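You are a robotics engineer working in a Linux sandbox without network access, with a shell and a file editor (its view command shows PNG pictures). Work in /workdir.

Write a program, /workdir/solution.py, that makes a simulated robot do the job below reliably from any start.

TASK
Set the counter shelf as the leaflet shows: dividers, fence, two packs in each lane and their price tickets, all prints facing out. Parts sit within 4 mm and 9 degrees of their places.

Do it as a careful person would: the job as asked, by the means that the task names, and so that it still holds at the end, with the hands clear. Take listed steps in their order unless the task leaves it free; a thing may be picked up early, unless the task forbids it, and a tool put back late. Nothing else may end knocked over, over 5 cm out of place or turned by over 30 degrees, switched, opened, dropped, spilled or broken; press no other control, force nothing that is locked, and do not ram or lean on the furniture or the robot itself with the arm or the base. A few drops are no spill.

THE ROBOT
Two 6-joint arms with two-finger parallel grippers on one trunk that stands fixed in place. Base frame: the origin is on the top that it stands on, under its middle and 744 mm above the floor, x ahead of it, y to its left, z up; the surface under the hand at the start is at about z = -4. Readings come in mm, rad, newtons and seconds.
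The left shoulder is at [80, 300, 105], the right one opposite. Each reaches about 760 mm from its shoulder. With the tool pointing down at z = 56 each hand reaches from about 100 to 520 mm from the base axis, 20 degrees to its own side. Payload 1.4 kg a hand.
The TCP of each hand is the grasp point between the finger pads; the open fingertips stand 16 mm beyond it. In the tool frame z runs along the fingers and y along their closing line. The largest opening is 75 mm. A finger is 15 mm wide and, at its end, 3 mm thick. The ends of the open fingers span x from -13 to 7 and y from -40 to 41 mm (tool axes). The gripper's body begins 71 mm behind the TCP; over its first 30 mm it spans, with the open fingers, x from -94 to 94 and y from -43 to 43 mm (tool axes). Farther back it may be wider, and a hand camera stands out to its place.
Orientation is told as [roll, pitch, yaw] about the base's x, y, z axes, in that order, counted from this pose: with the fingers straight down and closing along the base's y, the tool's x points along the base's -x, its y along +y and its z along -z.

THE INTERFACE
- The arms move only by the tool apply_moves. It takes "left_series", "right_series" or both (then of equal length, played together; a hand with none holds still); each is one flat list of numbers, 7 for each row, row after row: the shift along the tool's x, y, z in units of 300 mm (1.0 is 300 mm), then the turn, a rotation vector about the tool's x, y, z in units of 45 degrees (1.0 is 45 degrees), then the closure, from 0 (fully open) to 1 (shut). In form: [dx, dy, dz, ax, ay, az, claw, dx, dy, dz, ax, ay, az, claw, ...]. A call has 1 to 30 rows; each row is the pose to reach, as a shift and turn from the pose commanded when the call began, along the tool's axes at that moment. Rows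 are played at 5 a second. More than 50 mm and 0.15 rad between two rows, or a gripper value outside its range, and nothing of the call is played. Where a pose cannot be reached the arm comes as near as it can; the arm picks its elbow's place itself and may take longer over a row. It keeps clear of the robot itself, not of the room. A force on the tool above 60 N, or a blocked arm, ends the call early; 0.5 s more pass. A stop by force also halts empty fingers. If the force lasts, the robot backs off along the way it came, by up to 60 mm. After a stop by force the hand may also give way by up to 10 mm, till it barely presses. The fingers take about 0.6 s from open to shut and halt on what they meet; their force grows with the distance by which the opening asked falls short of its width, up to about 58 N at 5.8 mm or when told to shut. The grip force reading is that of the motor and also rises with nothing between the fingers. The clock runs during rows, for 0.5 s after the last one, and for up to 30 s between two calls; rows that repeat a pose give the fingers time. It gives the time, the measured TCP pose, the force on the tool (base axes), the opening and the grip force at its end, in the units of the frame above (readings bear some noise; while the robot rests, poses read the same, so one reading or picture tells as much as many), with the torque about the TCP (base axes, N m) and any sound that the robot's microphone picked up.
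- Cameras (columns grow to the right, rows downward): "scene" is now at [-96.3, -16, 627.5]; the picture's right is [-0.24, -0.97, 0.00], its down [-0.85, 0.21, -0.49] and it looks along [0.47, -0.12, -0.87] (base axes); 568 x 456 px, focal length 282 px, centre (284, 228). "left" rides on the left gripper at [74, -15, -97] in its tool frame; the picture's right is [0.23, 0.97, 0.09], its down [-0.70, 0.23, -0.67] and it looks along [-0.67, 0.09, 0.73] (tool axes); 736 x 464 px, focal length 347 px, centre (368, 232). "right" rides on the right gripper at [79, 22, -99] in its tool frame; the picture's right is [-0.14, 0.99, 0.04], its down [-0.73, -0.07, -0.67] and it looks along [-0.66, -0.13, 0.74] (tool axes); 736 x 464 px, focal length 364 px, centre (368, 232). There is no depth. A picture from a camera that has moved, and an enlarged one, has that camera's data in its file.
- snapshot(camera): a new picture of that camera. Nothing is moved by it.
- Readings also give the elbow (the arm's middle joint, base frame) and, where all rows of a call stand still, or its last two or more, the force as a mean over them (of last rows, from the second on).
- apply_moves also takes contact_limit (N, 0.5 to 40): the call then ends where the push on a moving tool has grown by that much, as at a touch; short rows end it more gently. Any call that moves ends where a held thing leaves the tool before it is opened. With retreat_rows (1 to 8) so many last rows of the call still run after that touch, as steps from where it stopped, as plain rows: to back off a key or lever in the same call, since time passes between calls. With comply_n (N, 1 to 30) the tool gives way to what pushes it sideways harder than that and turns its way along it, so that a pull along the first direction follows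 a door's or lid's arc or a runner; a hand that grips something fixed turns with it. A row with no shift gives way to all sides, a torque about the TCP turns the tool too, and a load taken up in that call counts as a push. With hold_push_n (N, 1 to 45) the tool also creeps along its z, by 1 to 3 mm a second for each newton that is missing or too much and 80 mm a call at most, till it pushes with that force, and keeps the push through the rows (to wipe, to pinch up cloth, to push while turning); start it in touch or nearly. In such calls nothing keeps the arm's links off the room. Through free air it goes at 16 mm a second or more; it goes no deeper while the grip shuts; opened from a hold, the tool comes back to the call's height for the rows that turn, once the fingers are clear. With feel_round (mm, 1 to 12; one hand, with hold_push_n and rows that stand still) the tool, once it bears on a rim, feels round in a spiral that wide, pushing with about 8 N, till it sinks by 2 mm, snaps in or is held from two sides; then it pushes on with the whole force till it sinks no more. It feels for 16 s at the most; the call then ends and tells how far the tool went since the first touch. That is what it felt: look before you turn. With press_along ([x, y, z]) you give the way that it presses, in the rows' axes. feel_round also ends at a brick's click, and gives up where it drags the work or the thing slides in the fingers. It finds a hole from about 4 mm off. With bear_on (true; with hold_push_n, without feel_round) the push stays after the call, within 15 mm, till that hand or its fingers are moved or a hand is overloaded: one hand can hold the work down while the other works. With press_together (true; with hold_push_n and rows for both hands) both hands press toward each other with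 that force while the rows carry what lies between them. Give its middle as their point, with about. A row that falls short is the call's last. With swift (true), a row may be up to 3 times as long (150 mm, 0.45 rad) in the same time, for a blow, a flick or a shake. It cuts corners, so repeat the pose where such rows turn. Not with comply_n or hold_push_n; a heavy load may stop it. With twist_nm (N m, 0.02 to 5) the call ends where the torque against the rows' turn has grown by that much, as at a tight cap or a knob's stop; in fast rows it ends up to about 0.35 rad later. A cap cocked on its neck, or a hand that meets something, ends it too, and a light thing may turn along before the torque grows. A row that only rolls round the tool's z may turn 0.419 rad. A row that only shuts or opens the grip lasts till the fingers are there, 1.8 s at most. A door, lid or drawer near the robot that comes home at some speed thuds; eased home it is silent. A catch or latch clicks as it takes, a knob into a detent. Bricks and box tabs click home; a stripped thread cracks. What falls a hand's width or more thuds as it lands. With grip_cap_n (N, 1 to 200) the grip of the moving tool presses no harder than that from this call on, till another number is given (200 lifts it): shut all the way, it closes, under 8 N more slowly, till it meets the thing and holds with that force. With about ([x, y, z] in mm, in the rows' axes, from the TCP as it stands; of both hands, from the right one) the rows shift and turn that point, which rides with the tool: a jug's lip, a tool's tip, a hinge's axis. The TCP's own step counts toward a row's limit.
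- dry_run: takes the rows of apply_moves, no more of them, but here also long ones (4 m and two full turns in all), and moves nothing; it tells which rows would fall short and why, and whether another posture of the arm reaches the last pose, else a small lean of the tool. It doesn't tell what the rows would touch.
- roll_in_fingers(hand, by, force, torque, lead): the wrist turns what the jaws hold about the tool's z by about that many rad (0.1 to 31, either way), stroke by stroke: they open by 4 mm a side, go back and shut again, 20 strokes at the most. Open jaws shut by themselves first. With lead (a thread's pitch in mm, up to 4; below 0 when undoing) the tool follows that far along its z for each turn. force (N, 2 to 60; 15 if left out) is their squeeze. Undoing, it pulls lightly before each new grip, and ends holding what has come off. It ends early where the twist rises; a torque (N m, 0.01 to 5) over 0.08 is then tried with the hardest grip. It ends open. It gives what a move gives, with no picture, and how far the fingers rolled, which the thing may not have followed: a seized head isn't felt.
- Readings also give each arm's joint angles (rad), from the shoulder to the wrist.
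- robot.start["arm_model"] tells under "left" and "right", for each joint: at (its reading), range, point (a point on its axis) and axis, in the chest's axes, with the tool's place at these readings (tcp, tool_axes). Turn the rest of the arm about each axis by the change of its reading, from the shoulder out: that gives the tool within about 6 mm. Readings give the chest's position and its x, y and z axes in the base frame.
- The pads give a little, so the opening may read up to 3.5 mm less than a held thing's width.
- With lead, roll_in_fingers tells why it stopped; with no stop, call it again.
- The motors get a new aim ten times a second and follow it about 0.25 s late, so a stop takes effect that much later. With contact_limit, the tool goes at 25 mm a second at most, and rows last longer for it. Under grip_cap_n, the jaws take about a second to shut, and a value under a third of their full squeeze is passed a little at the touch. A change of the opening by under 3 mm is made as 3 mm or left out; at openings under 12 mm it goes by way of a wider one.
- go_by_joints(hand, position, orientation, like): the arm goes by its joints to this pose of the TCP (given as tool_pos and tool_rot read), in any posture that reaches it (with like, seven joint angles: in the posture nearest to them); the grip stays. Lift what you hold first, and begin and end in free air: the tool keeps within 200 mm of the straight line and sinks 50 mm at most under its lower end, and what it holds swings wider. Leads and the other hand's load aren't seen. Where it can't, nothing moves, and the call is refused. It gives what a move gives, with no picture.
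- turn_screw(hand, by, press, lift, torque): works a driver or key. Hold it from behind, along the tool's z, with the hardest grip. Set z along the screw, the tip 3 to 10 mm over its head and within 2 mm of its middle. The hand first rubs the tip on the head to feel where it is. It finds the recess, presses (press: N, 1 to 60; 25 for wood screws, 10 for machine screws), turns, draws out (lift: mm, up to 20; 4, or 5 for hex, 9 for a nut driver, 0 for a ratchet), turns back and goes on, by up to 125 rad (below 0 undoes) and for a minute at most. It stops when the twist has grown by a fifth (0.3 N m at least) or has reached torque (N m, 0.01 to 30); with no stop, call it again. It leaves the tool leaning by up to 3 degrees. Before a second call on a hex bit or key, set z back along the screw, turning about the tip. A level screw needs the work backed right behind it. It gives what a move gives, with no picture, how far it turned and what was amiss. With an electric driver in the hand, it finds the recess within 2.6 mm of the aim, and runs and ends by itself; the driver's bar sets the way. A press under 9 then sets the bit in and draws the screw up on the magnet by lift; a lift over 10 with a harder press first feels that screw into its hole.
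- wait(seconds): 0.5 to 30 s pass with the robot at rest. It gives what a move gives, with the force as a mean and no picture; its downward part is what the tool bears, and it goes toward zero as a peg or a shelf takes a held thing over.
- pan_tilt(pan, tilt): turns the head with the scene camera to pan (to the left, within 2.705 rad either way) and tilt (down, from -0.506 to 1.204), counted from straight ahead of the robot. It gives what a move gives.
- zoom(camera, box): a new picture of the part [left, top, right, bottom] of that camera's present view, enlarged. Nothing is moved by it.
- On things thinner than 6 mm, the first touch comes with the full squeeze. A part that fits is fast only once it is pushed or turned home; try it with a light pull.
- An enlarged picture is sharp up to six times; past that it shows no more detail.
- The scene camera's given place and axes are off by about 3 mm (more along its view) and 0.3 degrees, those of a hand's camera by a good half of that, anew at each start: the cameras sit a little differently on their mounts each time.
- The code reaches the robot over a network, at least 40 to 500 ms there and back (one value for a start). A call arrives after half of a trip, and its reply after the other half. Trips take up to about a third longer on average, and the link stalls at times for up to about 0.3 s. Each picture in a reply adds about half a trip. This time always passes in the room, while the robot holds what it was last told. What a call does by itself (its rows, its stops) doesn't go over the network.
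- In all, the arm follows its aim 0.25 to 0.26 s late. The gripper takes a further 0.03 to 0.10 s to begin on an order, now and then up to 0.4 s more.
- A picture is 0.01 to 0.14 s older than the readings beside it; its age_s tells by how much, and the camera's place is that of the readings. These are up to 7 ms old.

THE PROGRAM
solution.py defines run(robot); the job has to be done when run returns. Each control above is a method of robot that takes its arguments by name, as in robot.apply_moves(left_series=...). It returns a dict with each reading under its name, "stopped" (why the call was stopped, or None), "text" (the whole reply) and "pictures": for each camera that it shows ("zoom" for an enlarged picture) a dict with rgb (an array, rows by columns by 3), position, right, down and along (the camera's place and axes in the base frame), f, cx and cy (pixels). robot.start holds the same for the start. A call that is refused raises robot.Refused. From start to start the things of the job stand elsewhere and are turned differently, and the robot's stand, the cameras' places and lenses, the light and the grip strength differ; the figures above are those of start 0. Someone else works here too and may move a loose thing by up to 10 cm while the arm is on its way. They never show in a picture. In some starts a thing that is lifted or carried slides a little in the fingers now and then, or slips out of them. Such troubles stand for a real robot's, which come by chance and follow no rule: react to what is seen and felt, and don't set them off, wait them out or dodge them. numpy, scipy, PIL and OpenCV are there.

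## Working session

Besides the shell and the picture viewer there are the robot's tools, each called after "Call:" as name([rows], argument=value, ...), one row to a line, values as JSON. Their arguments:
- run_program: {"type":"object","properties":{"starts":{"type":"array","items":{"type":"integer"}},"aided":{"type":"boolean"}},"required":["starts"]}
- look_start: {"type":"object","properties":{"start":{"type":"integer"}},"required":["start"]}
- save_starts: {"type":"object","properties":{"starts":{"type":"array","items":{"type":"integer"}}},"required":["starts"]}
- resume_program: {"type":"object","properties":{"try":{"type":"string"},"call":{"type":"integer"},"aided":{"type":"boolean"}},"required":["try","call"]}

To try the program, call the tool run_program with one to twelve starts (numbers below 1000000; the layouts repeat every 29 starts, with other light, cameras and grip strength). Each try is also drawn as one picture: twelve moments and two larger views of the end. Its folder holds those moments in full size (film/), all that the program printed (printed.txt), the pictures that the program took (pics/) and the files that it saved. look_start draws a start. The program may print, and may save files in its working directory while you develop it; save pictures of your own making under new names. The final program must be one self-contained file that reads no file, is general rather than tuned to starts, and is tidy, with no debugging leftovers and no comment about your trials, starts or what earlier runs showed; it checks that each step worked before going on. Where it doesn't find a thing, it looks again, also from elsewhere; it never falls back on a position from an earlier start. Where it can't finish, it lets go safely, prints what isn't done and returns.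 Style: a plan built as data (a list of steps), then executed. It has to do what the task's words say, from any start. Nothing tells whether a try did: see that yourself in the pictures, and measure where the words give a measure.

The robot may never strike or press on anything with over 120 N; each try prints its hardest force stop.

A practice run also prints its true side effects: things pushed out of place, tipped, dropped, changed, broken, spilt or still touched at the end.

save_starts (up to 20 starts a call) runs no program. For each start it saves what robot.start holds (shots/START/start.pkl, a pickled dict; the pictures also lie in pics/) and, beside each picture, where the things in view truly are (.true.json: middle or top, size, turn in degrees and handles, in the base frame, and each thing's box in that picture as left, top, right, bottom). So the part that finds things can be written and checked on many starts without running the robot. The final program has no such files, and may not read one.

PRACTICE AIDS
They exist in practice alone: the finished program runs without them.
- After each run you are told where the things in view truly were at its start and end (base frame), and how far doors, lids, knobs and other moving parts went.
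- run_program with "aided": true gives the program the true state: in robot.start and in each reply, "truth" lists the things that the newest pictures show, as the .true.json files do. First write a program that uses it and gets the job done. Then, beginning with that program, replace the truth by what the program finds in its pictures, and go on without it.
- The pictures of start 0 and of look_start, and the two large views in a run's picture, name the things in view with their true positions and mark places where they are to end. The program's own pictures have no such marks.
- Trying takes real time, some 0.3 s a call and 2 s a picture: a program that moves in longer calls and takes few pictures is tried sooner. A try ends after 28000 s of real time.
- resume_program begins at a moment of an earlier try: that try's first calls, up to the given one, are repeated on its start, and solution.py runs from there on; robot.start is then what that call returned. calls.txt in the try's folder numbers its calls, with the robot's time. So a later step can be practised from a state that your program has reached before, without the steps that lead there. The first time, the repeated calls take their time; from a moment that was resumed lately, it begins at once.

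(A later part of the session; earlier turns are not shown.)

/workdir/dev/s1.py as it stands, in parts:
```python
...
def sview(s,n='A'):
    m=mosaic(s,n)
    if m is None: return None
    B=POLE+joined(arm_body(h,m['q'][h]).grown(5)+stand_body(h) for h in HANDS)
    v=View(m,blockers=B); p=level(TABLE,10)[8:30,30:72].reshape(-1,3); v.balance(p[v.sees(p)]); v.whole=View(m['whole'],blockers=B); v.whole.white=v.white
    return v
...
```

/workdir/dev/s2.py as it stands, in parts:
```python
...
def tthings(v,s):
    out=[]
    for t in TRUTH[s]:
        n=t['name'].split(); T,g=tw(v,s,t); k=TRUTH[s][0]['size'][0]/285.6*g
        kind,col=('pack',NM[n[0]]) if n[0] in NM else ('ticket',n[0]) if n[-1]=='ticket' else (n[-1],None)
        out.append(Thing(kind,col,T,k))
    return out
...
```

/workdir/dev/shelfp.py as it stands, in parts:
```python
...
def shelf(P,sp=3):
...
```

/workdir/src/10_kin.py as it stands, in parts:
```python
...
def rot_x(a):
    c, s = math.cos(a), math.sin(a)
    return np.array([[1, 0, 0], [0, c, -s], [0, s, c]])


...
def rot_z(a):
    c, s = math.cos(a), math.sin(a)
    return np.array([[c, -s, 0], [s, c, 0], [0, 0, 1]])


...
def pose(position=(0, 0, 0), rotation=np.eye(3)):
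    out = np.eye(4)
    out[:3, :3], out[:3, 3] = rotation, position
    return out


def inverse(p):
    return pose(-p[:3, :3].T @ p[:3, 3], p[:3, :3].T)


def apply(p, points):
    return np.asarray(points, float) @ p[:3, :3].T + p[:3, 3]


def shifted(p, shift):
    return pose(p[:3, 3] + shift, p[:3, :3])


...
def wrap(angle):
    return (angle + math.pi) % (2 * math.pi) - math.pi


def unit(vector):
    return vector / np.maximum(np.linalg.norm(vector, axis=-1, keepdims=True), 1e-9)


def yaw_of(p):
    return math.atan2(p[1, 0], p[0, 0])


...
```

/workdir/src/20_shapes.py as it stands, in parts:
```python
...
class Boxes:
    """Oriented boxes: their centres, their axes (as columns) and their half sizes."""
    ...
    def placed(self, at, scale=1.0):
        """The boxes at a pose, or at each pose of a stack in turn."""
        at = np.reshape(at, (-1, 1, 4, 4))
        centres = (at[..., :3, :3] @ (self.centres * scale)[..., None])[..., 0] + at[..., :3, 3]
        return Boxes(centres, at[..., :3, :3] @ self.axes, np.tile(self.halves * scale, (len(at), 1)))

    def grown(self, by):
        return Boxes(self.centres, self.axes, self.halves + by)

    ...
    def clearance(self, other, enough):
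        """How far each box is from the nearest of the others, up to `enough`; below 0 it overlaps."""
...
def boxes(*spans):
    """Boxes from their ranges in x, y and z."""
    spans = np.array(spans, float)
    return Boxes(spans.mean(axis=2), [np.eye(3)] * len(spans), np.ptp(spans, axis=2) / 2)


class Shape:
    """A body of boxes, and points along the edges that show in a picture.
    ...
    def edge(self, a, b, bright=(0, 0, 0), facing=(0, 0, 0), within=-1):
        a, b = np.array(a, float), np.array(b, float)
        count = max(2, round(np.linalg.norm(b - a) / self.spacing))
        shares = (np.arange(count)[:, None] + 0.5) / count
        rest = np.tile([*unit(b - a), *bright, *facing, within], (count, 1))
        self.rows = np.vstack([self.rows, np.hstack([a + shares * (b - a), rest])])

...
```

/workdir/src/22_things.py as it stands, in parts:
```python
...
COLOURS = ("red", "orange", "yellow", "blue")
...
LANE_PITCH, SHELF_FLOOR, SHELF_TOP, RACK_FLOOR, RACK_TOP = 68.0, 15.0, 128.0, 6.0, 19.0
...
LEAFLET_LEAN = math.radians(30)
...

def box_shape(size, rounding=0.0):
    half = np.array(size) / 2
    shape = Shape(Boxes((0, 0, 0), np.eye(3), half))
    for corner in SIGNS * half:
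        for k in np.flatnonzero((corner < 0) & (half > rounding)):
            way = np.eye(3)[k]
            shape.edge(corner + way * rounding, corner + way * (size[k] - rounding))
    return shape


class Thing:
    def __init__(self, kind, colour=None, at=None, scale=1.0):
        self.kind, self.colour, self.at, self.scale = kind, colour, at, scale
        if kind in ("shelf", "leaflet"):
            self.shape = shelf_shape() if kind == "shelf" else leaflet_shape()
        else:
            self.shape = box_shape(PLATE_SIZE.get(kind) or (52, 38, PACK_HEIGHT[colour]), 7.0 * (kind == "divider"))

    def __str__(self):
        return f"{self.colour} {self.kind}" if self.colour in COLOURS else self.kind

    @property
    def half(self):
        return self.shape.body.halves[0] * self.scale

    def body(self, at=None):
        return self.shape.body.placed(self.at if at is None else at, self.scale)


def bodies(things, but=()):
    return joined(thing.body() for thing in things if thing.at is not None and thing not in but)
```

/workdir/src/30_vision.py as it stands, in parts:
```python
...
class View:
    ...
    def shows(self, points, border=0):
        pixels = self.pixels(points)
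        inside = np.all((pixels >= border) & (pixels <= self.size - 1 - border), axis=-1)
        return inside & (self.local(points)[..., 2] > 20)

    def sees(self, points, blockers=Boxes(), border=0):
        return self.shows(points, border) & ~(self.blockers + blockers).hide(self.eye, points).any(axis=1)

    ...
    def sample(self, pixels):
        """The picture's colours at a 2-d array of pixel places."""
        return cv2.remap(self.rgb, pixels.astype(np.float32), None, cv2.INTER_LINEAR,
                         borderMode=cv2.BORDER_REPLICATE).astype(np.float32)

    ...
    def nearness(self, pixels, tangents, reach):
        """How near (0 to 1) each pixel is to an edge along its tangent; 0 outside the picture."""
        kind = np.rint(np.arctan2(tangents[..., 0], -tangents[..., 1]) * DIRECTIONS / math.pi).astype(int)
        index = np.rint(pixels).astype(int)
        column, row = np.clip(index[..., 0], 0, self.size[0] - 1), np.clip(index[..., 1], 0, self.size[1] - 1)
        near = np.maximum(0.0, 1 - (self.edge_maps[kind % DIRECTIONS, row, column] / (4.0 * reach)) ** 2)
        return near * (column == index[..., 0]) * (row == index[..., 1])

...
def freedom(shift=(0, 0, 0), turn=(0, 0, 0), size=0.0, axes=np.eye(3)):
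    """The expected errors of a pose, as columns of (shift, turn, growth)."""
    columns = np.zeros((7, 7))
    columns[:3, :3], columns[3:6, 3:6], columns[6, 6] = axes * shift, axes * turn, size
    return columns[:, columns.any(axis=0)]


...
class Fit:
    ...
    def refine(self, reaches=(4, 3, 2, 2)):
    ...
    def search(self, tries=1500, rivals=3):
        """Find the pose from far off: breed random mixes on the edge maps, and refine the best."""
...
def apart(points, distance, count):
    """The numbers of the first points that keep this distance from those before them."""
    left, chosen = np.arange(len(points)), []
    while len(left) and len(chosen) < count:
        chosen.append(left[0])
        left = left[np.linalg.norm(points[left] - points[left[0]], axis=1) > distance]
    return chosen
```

View /workdir/v/a.png

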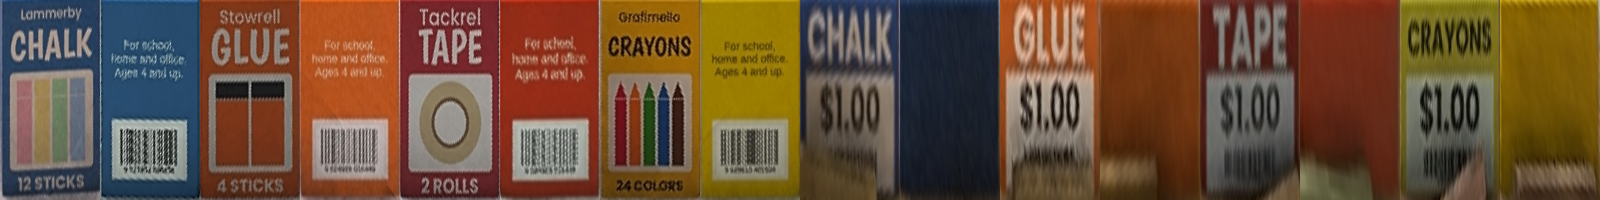

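```bash
cd /workdir && cat > src/40_survey.py <<'E'


# ---------------------------------------------------------------------------
# Telling things in a picture
# ---------------------------------------------------------------------------
# The world's frame is the scene camera's, scaled so that the table lies at TABLE.
# Each arm finds out through its own camera how that frame lies to its joints.

TABLE = -4.0
CELL = 2.0
GRID = np.stack(np.meshgrid(np.arange(-160, 800, CELL), np.arange(-1040, 840, CELL), indexing="ij"), axis=-1)
# Lowest hue, highest hue and least saturation.
HUES = {"red": (-18, 15.5, 0.45), "orange": (15.5, 35.5, 0.5), "yellow": (35.5, 62, 0.5),
        "blue": (198, 236, 0.38), "green": (95, 175, 0.33)}


def level(z, every=1):
    """The grid's points at this height."""
    return np.insert(GRID[::every, ::every], 2, z, axis=-1)


def has_colour(tint, colour, slack=0.0):
    low, high, saturation = colour
    return (tint[0] > low - slack) & (tint[0] < high + slack) & (tint[1] > saturation - 0.015 * slack) & (tint[2] > 0.1)


def pack_hues(view):
    """The colours of the four articles: the commonest strong hues."""
    points = level(TABLE + 60)
    hue, saturation, brightness = view.tint(points)
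    strong = (saturation > 0.55) & (brightness > 0.4) & view.shows(points)
    weights = (saturation * np.minimum(brightness, 1.0))[strong] ** 4
    counts = ndimage.gaussian_filter1d(np.histogram(hue[strong], 360, (-60.5, 299.5), weights=weights)[0], 1.5)
    merit = dict(zip(range(-60, 300), np.log(counts + 1e-3)))
    warm = max((three for three in itertools.product(range(-16, 21), range(12, 38), range(35, 60))
                if three[1] - three[0] >= 12 and three[2] - three[1] >= 9),
               key=lambda three: sum(merit[each] for each in three))
    hues = {name: (peak - 7, peak + 6, HUES[name][2]) for name, peak in zip(COLOURS, warm)}
    return {**hues, "blue": HUES["blue"]}


def paint(view, thing, at, blockers, colour=None, slack=0.0):
    """How well (0 to 1) the view shows the part's colour at this pose; None if too little is in sight."""
    pack = thing.kind == "pack"
    lattice = itertools.product(np.linspace(-0.88, 0.88, 12), (-0.8, 0.8) if pack else (0,),
                                np.linspace(-0.85 if pack else 0.7, 0.95, 5))
    points = apply(at, np.array(list(lattice)) * thing.half)
    points = points[view.sees(points, blockers)]
    if len(points) < 12:
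        return None
    tint = view.tint(points)
    if thing.kind == "divider":
        return float(np.mean((tint[1] < 0.22 + 0.015 * slack) & (tint[2] > 0.3)))
    return min(1.0, has_colour(tint, colour or HUES[thing.colour or "green"], slack).mean() / 0.5)


def front_evidence(view, thing, at, blockers):
    """Above 0 if the part's front is where this pose has it, below 0 if its back is there.

    Two bands across the face are printed on the front and plain on the back.
    """
    way = unit(apply(inverse(at), view.eye))
    side = np.sign(way[1])
    inks = []
    for band in ((0.87, 0.82, 0.77, 0.72), (0.08, 0.03, -0.02, -0.07)):
        points = apply(at, np.array([[(x, side, z) for x in np.linspace(-0.6, 0.6, 40)] for z in band]) * thing.half)
        if abs(way[1]) > 0.17 and view.sees(points.reshape(-1, 3), blockers.grown(1.0)).all():
            rgb = view.sample(view.pixels(points))
            inks.append(np.sqrt(rgb.var(axis=1).mean()) / (rgb.mean() + 10))
    return -side * abs(way[1]) * float(np.sum(np.clip(np.log(np.array(inks) / 0.05 + 1e-3), -1, 1)))


def blot(mask, view, z, body):
    """Clear the cells of the level z that the view has in line with these boxes."""
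    mask = mask.astype(np.uint8)
    for corners in body.corners():
        rays = corners - view.eye
        cells = (view.eye + rays * (z - view.eye[2]) / np.minimum(rays[:, 2:], -30.0))[:, :2] - GRID[0, 0]
        cv2.fillConvexPoly(mask, cv2.convexHull(np.rint(cells[:, ::-1] / CELL).astype(np.int32)), 0)
    return mask > 0


def sweep(view, rows, top, z, mask, count, period=math.pi):
    """The likeliest places and turns at height z of a body with these edge rows, its points `top` on the mask."""
    middle, size = top.mean(axis=0), np.ptp(top[:, :2], axis=0) / 2
    fill = np.ones((2 * int(size.min() / CELL / 2) + 3,) * 2)
    cells = np.argwhere(cv2.morphologyEx(mask.astype(np.uint8), cv2.MORPH_CLOSE, fill))
    rows = rows[np.random.default_rng(0).permutation(len(rows))[:120]]
    padded = np.pad(mask, 80)
    places = (cells + 80) @ (padded.shape[1], 1)
    found = []
    for yaw in np.arange(0, period, 2.5 / size.max()):
        turn = rot_z(yaw)
        steps = np.rint(((top - middle) @ turn.T)[:, :2] / CELL).astype(int) @ (padded.shape[1], 1)
        cover = padded.ravel()[places[:, None] + steps].mean(axis=1)
        spots = np.insert(GRID[0, 0] + CELL * cells[cover > 0.55] - (turn @ middle)[:2], 2, z, axis=1)
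        cover = cover[cover > 0.55]
        for some, kept in ((rows[:36], 150), (rows, 60)):
            points = spots[:, None] + some[:, :3] @ turn.T
            pixels = view.pixels(points)
            merit = cover * view.nearness(pixels, view.pixels(points + some[:, 3:6] @ turn.T) - pixels, 3.5).mean(axis=1)
            best = np.argsort(-merit)[:kept]
            spots, cover, merit = spots[best], cover[best], merit[best]
        found.append(np.column_stack([spots, np.full(len(spots), yaw), merit]))
    found = np.vstack(found)
    found = found[np.argsort(-found[:, 4])]
    phase = found[:, 3] * 2 * math.pi / period
    marks = np.column_stack([found[:, :2], 0.4 * size.max() * np.cos(phase), 0.4 * size.max() * np.sin(phase)])
    return [pose(each[:3], rot_z(each[3])) for each in found[apart(marks, 10.0, count)]]


def best_fit(view, shape, guesses, loose):
    """The best of the fits from these poses and scales, searched once more from where it ended."""
    fit = max((Fit([view], shape, at, scale, loose).search(700, 2) for at, scale in guesses),
              key=lambda each: each.support, default=None)
    return fit and Fit([view], shape, fit.at, fit.scale, 0.4 * loose).search(700, 2)


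def find_shelf(view, shelf, scales):
    """The fit of the shelf, found by the green band of its header."""
    guesses = []
    for scale in scales:
        points = level(TABLE + (SHELF_TOP - 2) * scale)
        mask = ndimage.binary_dilation(has_colour(view.tint(points), HUES["green"]) & view.shows(points))
        top = np.array([(x, 66.8, SHELF_TOP) for x in np.linspace(-135, 135, 16)]) * scale
        rows = shelf.shape.rows[:, :6] * np.repeat([scale, 1], 3)
        guesses += [(at, scale) for at in sweep(view, rows, top, TABLE, mask, 3, 2 * math.pi)]
    fit = best_fit(view, shelf.shape, guesses, freedom((4, 4, 0), (0, 0, 0.02), 0.02 * (len(scales) > 1)))
    return fit if fit and fit.support > 0.6 else None


def find_leaflet(view, overview, blockers):
    """The leaflet, and the lanes' colours from left to right as its fourth picture has them."""
    leaflet, upright = Thing("leaflet"), rot_z(-math.pi / 2) @ rot_x(-LEAFLET_LEAN)
    guesses = [(pose((x, y, TABLE + 1), upright), 1.0) for x in (470, 570) for y in range(-650, 500, 70)]
    rough = best_fit(overview, leaflet.shape, [guess for guess in guesses if overview.shows(guess[0][:3, 3], 40)],
                     freedom((35, 30, 0), (0, 0, 0.13), 0.04))
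    fit = Fit([view], leaflet.shape, rough.at, rough.scale, freedom((4, 4, 2), (0.01,) * 3, 0.01),
              blockers=blockers).search()
    leaflet.at, leaflet.scale = fit.at, fit.scale
    hues = []
    for x, z in ((127, 214), (145.5, 213), (164, 209), (183, 207)):
        points = apply(fit.at, fit.scale * np.array([(x + a, 0, z + b) for a in range(-5, 6) for b in range(-4, 5)]))
        hue, saturation, _ = view.tint(points)
        if fit.support < 0.45 or np.median(saturation) < 0.25 or not view.sees(points, blockers).all():
            return None, None
        hues.append(np.median(hue))
    return leaflet, [COLOURS[rank] for rank in np.argsort(np.argsort(hues))]


def find_walls(view, leaflet, blockers):
    """Walls along the table's far and right edges: the clearest long lines behind and beside the leaflet."""
    best = (0.0,)
    for yaw in yaw_of(leaflet.at) + np.arange(-0.16, 0.161, 0.01):
        frame, merit, edges = pose(leaflet.at[:3, 3], rot_z(yaw)), 0.0, []
        for axis, across, along in ((0, np.arange(380, 800, 4), np.arange(-500, 100, 15)),
                                    (1, np.arange(60, 400, 4), np.arange(-600, 550, 15))):
            flat = np.stack(np.meshgrid(across, along, indexing="ij")[::1 - 2 * axis], axis=-1)
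            points = apply(frame, np.insert(flat, 2, 0, axis=-1))
            seen = view.sees(points.reshape(-1, 3), blockers).reshape(flat.shape[:2])
            shade = np.log(view.sample(view.pixels(points)) + 10)
            steps = np.minimum(np.linalg.norm(shade[3:] - shade[:-3], axis=2), 0.2) * (seen[3:] & seen[:-3])
            merit += steps.mean(axis=1).max()
            edges.append(across[steps.mean(axis=1).argmax()] + 6)
        best = max(best, (merit, *edges, frame), key=lambda each: each[0])
    _, right, far, frame = best
    return boxes([(right, right + 500), (-2000, 2000), (-100, 1500)],
                 [(-2000, 2000), (far, far + 500), (-100, 1500)]).placed(frame)


def find_parts(view, thing, foot, colour, known, region=True):
    """The merits and upright poses of parts like this one that stand at the height `foot`."""
    half, blockers = thing.half, bodies(known)
    z = foot + 2 * half[2]
    points = level(z)
    tint = view.tint(points)
    if thing.kind == "divider":
        mask = (tint[1] < 0.2) & (tint[2] > 0.7) & (tint[2] > ndimage.minimum_filter(tint[2], 5) + 0.1)
    else:
        mask = has_colour(tint, colour) & (tint[2] > 0.45 * (thing.kind == "ticket"))
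    rows = thing.shape.rows[:, :6] * np.repeat([thing.scale, 1], 3)
    if thing.kind != "pack":
        alike = [other for other in known if other.kind in ("shelf", "leaflet", "pack") and
                 (other.colour == thing.colour or thing.kind == "ticket")]
        mask = ndimage.binary_dilation(mask if thing.kind == "fence" else blot(mask, view, z, bodies(alike)))
        rows = rows[rows[:, 2] > -0.2 * half[2]]
    top = np.array([(x, y, 0) for x in np.linspace(-1, 1, 8) for y in (-1, 1)]) * (half - 2)
    out = []
    for at in sweep(view, rows, top, foot + half[2], mask & view.shows(points) & region, 14):
        fit = Fit([view], thing.shape, at, thing.scale, freedom((3, 3, 0.5), (0, 0, 2 / half[0])),
                  blockers=blockers).refine((4, 3, 3, 3))
        out.append((fit.support * (paint(view, thing, fit.at, blockers, colour) or 0.0), fit.at))
    return out
E
python - <<'E'
s=open('/workdir/src/22_things.py').read()
a=s.index("def box_shape"); b=s.index("class Thing")
s=s[:a]+'''def box_shape(size, rounding=0.0):
    """A box; one with rounded corners is white, and its top is brighter than what lies beside it."""
    half = np.array(size) / 2 - 0.15
    shape = Shape(Boxes((0, 0, 0), np.eye(3), half))
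    for corner in SIGNS * half:
        for k in np.flatnonzero((corner < 0) & (half > rounding)):
            way = np.eye(3)[k]
            bright = (0, -np.sign(corner[1]) * (rounding > 0 and k == 0 and corner[2] > 0), 0)
            shape.edge(corner + way * rounding, corner + way * (2 * half[k] - rounding), bright)
    return shape


'''+s[b:]
open('/workdir/src/22_things.py','w').write(s)
E
cat > dev/s6.py <<'E'
from s2 import *
ims=[]
for s in map(int,sys.argv[2:]):
    v=sview(s); t0=time.time(); C=pack_hues(v); TT=tthings(v,s); sh=TT[0]
    f=find_shelf(v,sh,(.93,.97,1.01,1.05,1.09)); 
    d=(f.at-sh.at)[:3,3]
    for t in TT: t.at=shifted(t.at,d); t.scale=f.scale
    sh.at=f.at
    L,order=find_leaflet(v,v.whole,sh.body()); W=find_walls(v.whole,L,bodies([sh,L]))
    o=f'{s} '+''.join(c[0] for c in order)+f' {(apply(inverse(pose(L.at[:3,3],W.axes[0])),W.centres)[[0,1],[0,1]]-250).round()} '
    for kind,col in [('pack',c) for c in COLOURS]+[('ticket',c) for c in COLOURS]+[('divider',None),('fence',None),('sign',None)]:
        known=[L]+[t for t in TT if t.kind=='shelf' or (t.kind=='pack' and kind!='pack')]
        c=find_parts(v,Thing(kind,col,scale=f.scale),TABLE+RACK_FLOOR*f.scale*(kind!='pack'),C[col] if kind=='pack' else HUES[col or 'green'],known)
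        c=[e for e in c if Thing(kind,col,e[1],f.scale).body().clearance(bodies(known)+W,1)[0]>-3]
        tr=[t for t in TT if (t.kind,t.colour)==(kind,col)]
        ok=lambda e,t:np.linalg.norm((e[1]-t.at)[:2,3])<9 and abs(wrap(2*(yaw_of(e[1])-yaw_of(t.at))))<.2
        far=lambda e,t:t.body(e[1]).clearance(t.body(),9)[0]>5
        o+=f"{kind[0]}{(col or '')[:1]} "+','.join('%d'%(100*max([e[0] for e in c if ok(e,t)]+[0])) for t in tr)+'/%d '%(100*max([e[0] for e in c if all(far(e,t) for t in tr)]+[0]))
    print(o,round(time.time()-t0))
E
(python dev/s6.py a $(seq 0 14) > /tmp/a.txt 2>&1 &  python dev/s6.py b $(seq 15 28) > /tmp/b.txt 2>&1; wait); cat /tmp/a.txt /tmp/b.txt
```

```text
0 rybo [582. 198.] pr 92,84/0 po 85,82/0 py 82,82/0 pb 85,85/0 tr 89/52 to 60/51 ty 0/47 tb 0/32 d 0,88,96/50 f 91/0 s 0/50  10
1 rybo [586. 198.] pr 87,81/0 po 90,88/0 py 85,92/0 pb 89,86/26 tr 81/70 to /77 ty 66/58 tb 90/39 d 93,85,0/60 f 74/0 s /53  9
2 rybo [522. 214.] pr 89,93/0 po 66,90/0 py 89,91/0 pb 85,92/0 tr 86/67 to /81 ty 80/47 tb 90/50 d 82,92,86/50 f 90/0 s /55  9
3 rybo [522. 202.] pr 95,92/0 po 92,88/40 py 0,76/0 pb 92,93/0 tr 84/96 to /64 ty 89/62 tb 90/88 d 89,93,90/57 f 90/0 s /51  9
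4 rybo [566. 202.] pr 72,94/0 po 90,55/0 py 85,79/0 pb 86,88/0 tr 59/79 to 80/65 ty 77/26 tb 81/43 d 91,85,74/36 f 90/0 s /46  8
5 rybo [618. 194.] pr 89,87/0 po 95,87/0 py 87,90/0 pb 90,0/0 tr 78/88 to 75/92 ty 92/96 tb 82/42 d 0,89,91/60 f 84/0 s /49  10
6 rybo [574. 210.] pr 85,84/0 po 0,92/19 py 94,0/0 pb 87,91/0 tr 84/44 to /86 ty 83/49 tb 88/45 d 81,83,85/49 f 42/0 s /46  10
7 rybo [582. 198.] pr 0,80/0 po 93,80/0 py 89,74/0 pb 90,96/0 tr 85/12 to 84/41 ty 89/40 tb 83/50 d 93,93,95/52 f 73/0 s /41  10
8 rybo [570. 226.] pr 82,88/0 po 0,0/0 py 78,89/0 pb 85,89/0 tr 80/46 to /89 ty 86/32 tb 90/41 d 83,84,95/84 f 30/0 s /68  8
9 rybo [586. 202.] pr 96,85/0 po 93,77/0 py 92,89/0 pb 75,83/0 tr 78/31 to /85 ty 81/43 tb 87/43 d 93,88,0/49 f 87/0 s /53  10
10 rybo [598. 214.] pr 95,90/0 po 86,92/0 py 87,83/0 pb 90,75/0 tr 86/45 to 83/76 ty 90/91 tb 91/91 d 88,97,89/60 f 26/0 s /63  10
11 rybo [602. 202.] pr 90,0/6 po 95,87/0 py 93,93/0 pb 95,93/0 tr 87/59 to 87/95 ty 86/94 tb 89/93 d 89,0,88/48 f 52/0 s /58  9
12 rybo [530. 210.] pr 95,94/0 po 82,94/0 py 86,87/45 pb 93,93/0 tr 79/33 to /73 ty 87/26 tb 91/51 d 81,0,97/58 f 59/0 s 55/46  8
13 rybo [594. 198.] pr 91,91/0 po 86,87/0 py 85,84/44 pb 84,89/0 tr 90/39 to 89/27 ty 94/66 tb 74/84 d 54,92,93/45 f 85/0 s /63  7
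Traceback (most recent call last):
  File "/workdir/dev/s6.py", line 9, in <module>
    L,order=find_leaflet(v,v.whole,sh.body()); W=find_walls(v.whole,L,bodies([sh,L]))
                                                                      ~~~~~~^^^^^^^^
  File "/workdir/src/22_things.py", line 99, in bodies
    return joined(thing.body() for thing in things if thing.at is not None and thing not in but)
  File "/workdir/src/20_shapes.py", line 67, in joined
    sets = [Boxes(), *sets]
           ^^^^^^^^^^^^^^^^
  File "/workdir/src/22_things.py", line 99, in <genexpr>
    return joined(thing.body() for thing in things if thing.at is not None and thing not in but)
                                                      ^^^^^^^^
AttributeError: 'NoneType' object has no attribute 'at'
Traceback (most recent call last):
  File "/workdir/dev/s6.py", line 9, in <module>
    L,order=find_leaflet(v,v.whole,sh.body()); W=find_walls(v.whole,L,bodies([sh,L]))
                                                                      ~~~~~~^^^^^^^^
  File "/workdir/src/22_things.py", line 99, in bodies
    return joined(thing.body() for thing in things if thing.at is not None and thing not in but)
  File "/workdir/src/20_shapes.py", line 67, in joined
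    sets = [Boxes(), *sets]
           ^^^^^^^^^^^^^^^^
  File "/workdir/src/22_things.py", line 99, in <genexpr>
    return joined(thing.body() for thing in things if thing.at is not None and thing not in but)
                                                      ^^^^^^^^
AttributeError: 'NoneType' object has no attribute 'at'
```

```bash
cd /workdir && ls -la . src dev exp && wc -l src/*.py
```

```text
.:
total 56
drwxr-xr-x 10 agent agent 4096 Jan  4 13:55 .
drwxr-xr-x 22 root  root  4096 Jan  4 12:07 ..
drwxr-xr-x  4 agent agent 4096 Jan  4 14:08 dev
drwxr-xr-x  2 agent agent 4096 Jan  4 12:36 exp
drwxr-xr-x  2 agent agent 4096 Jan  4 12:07 pics
drwxr-xr-x 55 agent agent 4096 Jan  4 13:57 runs
drwxr-xr-x 41 agent agent 4096 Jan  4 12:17 shots
-rw-r--r--  1 agent agent 8487 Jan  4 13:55 solution.py
drwxr-xr-x  2 agent agent 4096 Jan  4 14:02 src
drwxr-xr-x  3 agent agent 4096 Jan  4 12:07 start0
drwxr-xr-x  2 agent agent 4096 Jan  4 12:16 v

dev:
total 312
drwxr-xr-x  4 agent agent   4096 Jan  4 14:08 .
drwxr-xr-x 10 agent agent   4096 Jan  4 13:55 ..
-rw-r--r--  1 agent agent    582 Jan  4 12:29 a3.py
-rw-r--r--  1 agent agent   2607 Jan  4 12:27 armerr.py
-rw-r--r--  1 agent agent   2451 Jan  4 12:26 ba.py
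drwxr-xr-x  2 agent agent   4096 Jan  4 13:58 cache
-rw-r--r--  1 agent agent  31946 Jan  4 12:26 fit0.pkl
-rw-r--r--  1 agent agent 101166 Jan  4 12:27 fit1.pkl
-rw-r--r--  1 agent agent    881 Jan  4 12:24 ld.py
-rw-r--r--  1 agent agent   1905 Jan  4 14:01 lib.py
-rwxr-xr-x  1 agent agent     94 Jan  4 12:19 mk.sh
-rw-r--r--  1 agent agent    638 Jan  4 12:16 mm.py
-rw-r--r--  1 agent agent    416 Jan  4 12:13 mont.py
-rw-r--r--  1 agent agent    718 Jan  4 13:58 o1.py
-rw-r--r--  1 agent agent   1025 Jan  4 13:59 o2.py
-rw-r--r--  1 agent agent    513 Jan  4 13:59 o3.py
-rw-r--r--  1 agent agent    263 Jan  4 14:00 o4.py
-rw-r--r--  1 agent agent    890 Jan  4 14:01 o5.py
-rw-r--r--  1 agent agent    668 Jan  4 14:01 o6.py
drwxr-xr-x  2 agent agent   4096 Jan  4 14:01 old
-rw-r--r--  1 agent agent   1388 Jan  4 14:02 s1.py
-rw-r--r--  1 agent agent   1425 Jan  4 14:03 s2.py
-rw-r--r--  1 agent agent   1507 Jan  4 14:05 s3.py
-rw-r--r--  1 agent agent   1536 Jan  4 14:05 s4.py
-rw-r--r--  1 agent agent    790 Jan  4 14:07 s5.py
-rw-r--r--  1 agent agent   1406 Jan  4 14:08 s6.py
-rw-r--r--  1 agent agent   3804 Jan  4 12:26 shelfp.py
-rw-r--r--  1 agent agent   1556 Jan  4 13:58 sv.py
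-rw-r--r--  1 agent agent    566 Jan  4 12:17 tr.py
-rw-r--r--  1 agent agent  69790 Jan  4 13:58 truth.pkl

exp:
total 28
drwxr-xr-x  2 agent agent 4096 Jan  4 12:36 .
drwxr-xr-x 10 agent agent 4096 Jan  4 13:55 ..
-rw-r--r--  1 agent agent 3324 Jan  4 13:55 base.py
-rw-r--r--  1 agent agent  820 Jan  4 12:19 e1.py
-rw-r--r--  1 agent agent 2035 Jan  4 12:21 e2.py
-rw-r--r--  1 agent agent 1016 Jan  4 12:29 e3.py
-rw-r--r--  1 agent agent  637 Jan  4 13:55 e4.py

src:
total 68
drwxr-xr-x  2 agent agent  4096 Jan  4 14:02 .
drwxr-xr-x 10 agent agent  4096 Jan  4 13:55 ..
-rw-r--r--  1 agent agent   311 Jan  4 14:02 00_head.py
-rw-r--r--  1 agent agent  4365 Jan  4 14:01 10_kin.py
-rw-r--r--  1 agent agent  4963 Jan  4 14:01 20_shapes.py
-rw-r--r--  1 agent agent  4750 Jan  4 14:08 22_things.py
-rw-r--r--  1 agent agent  2177 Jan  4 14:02 24_body.py
-rw-r--r--  1 agent agent 12399 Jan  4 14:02 30_vision.py
-rw-r--r--  1 agent agent 10682 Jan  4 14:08 40_survey.py
   12 src/00_head.py
  131 src/10_kin.py
  104 src/20_shapes.py
   99 src/22_things.py
   44 src/24_body.py
  249 src/30_vision.py
  193 src/40_survey.py
  832 total
```

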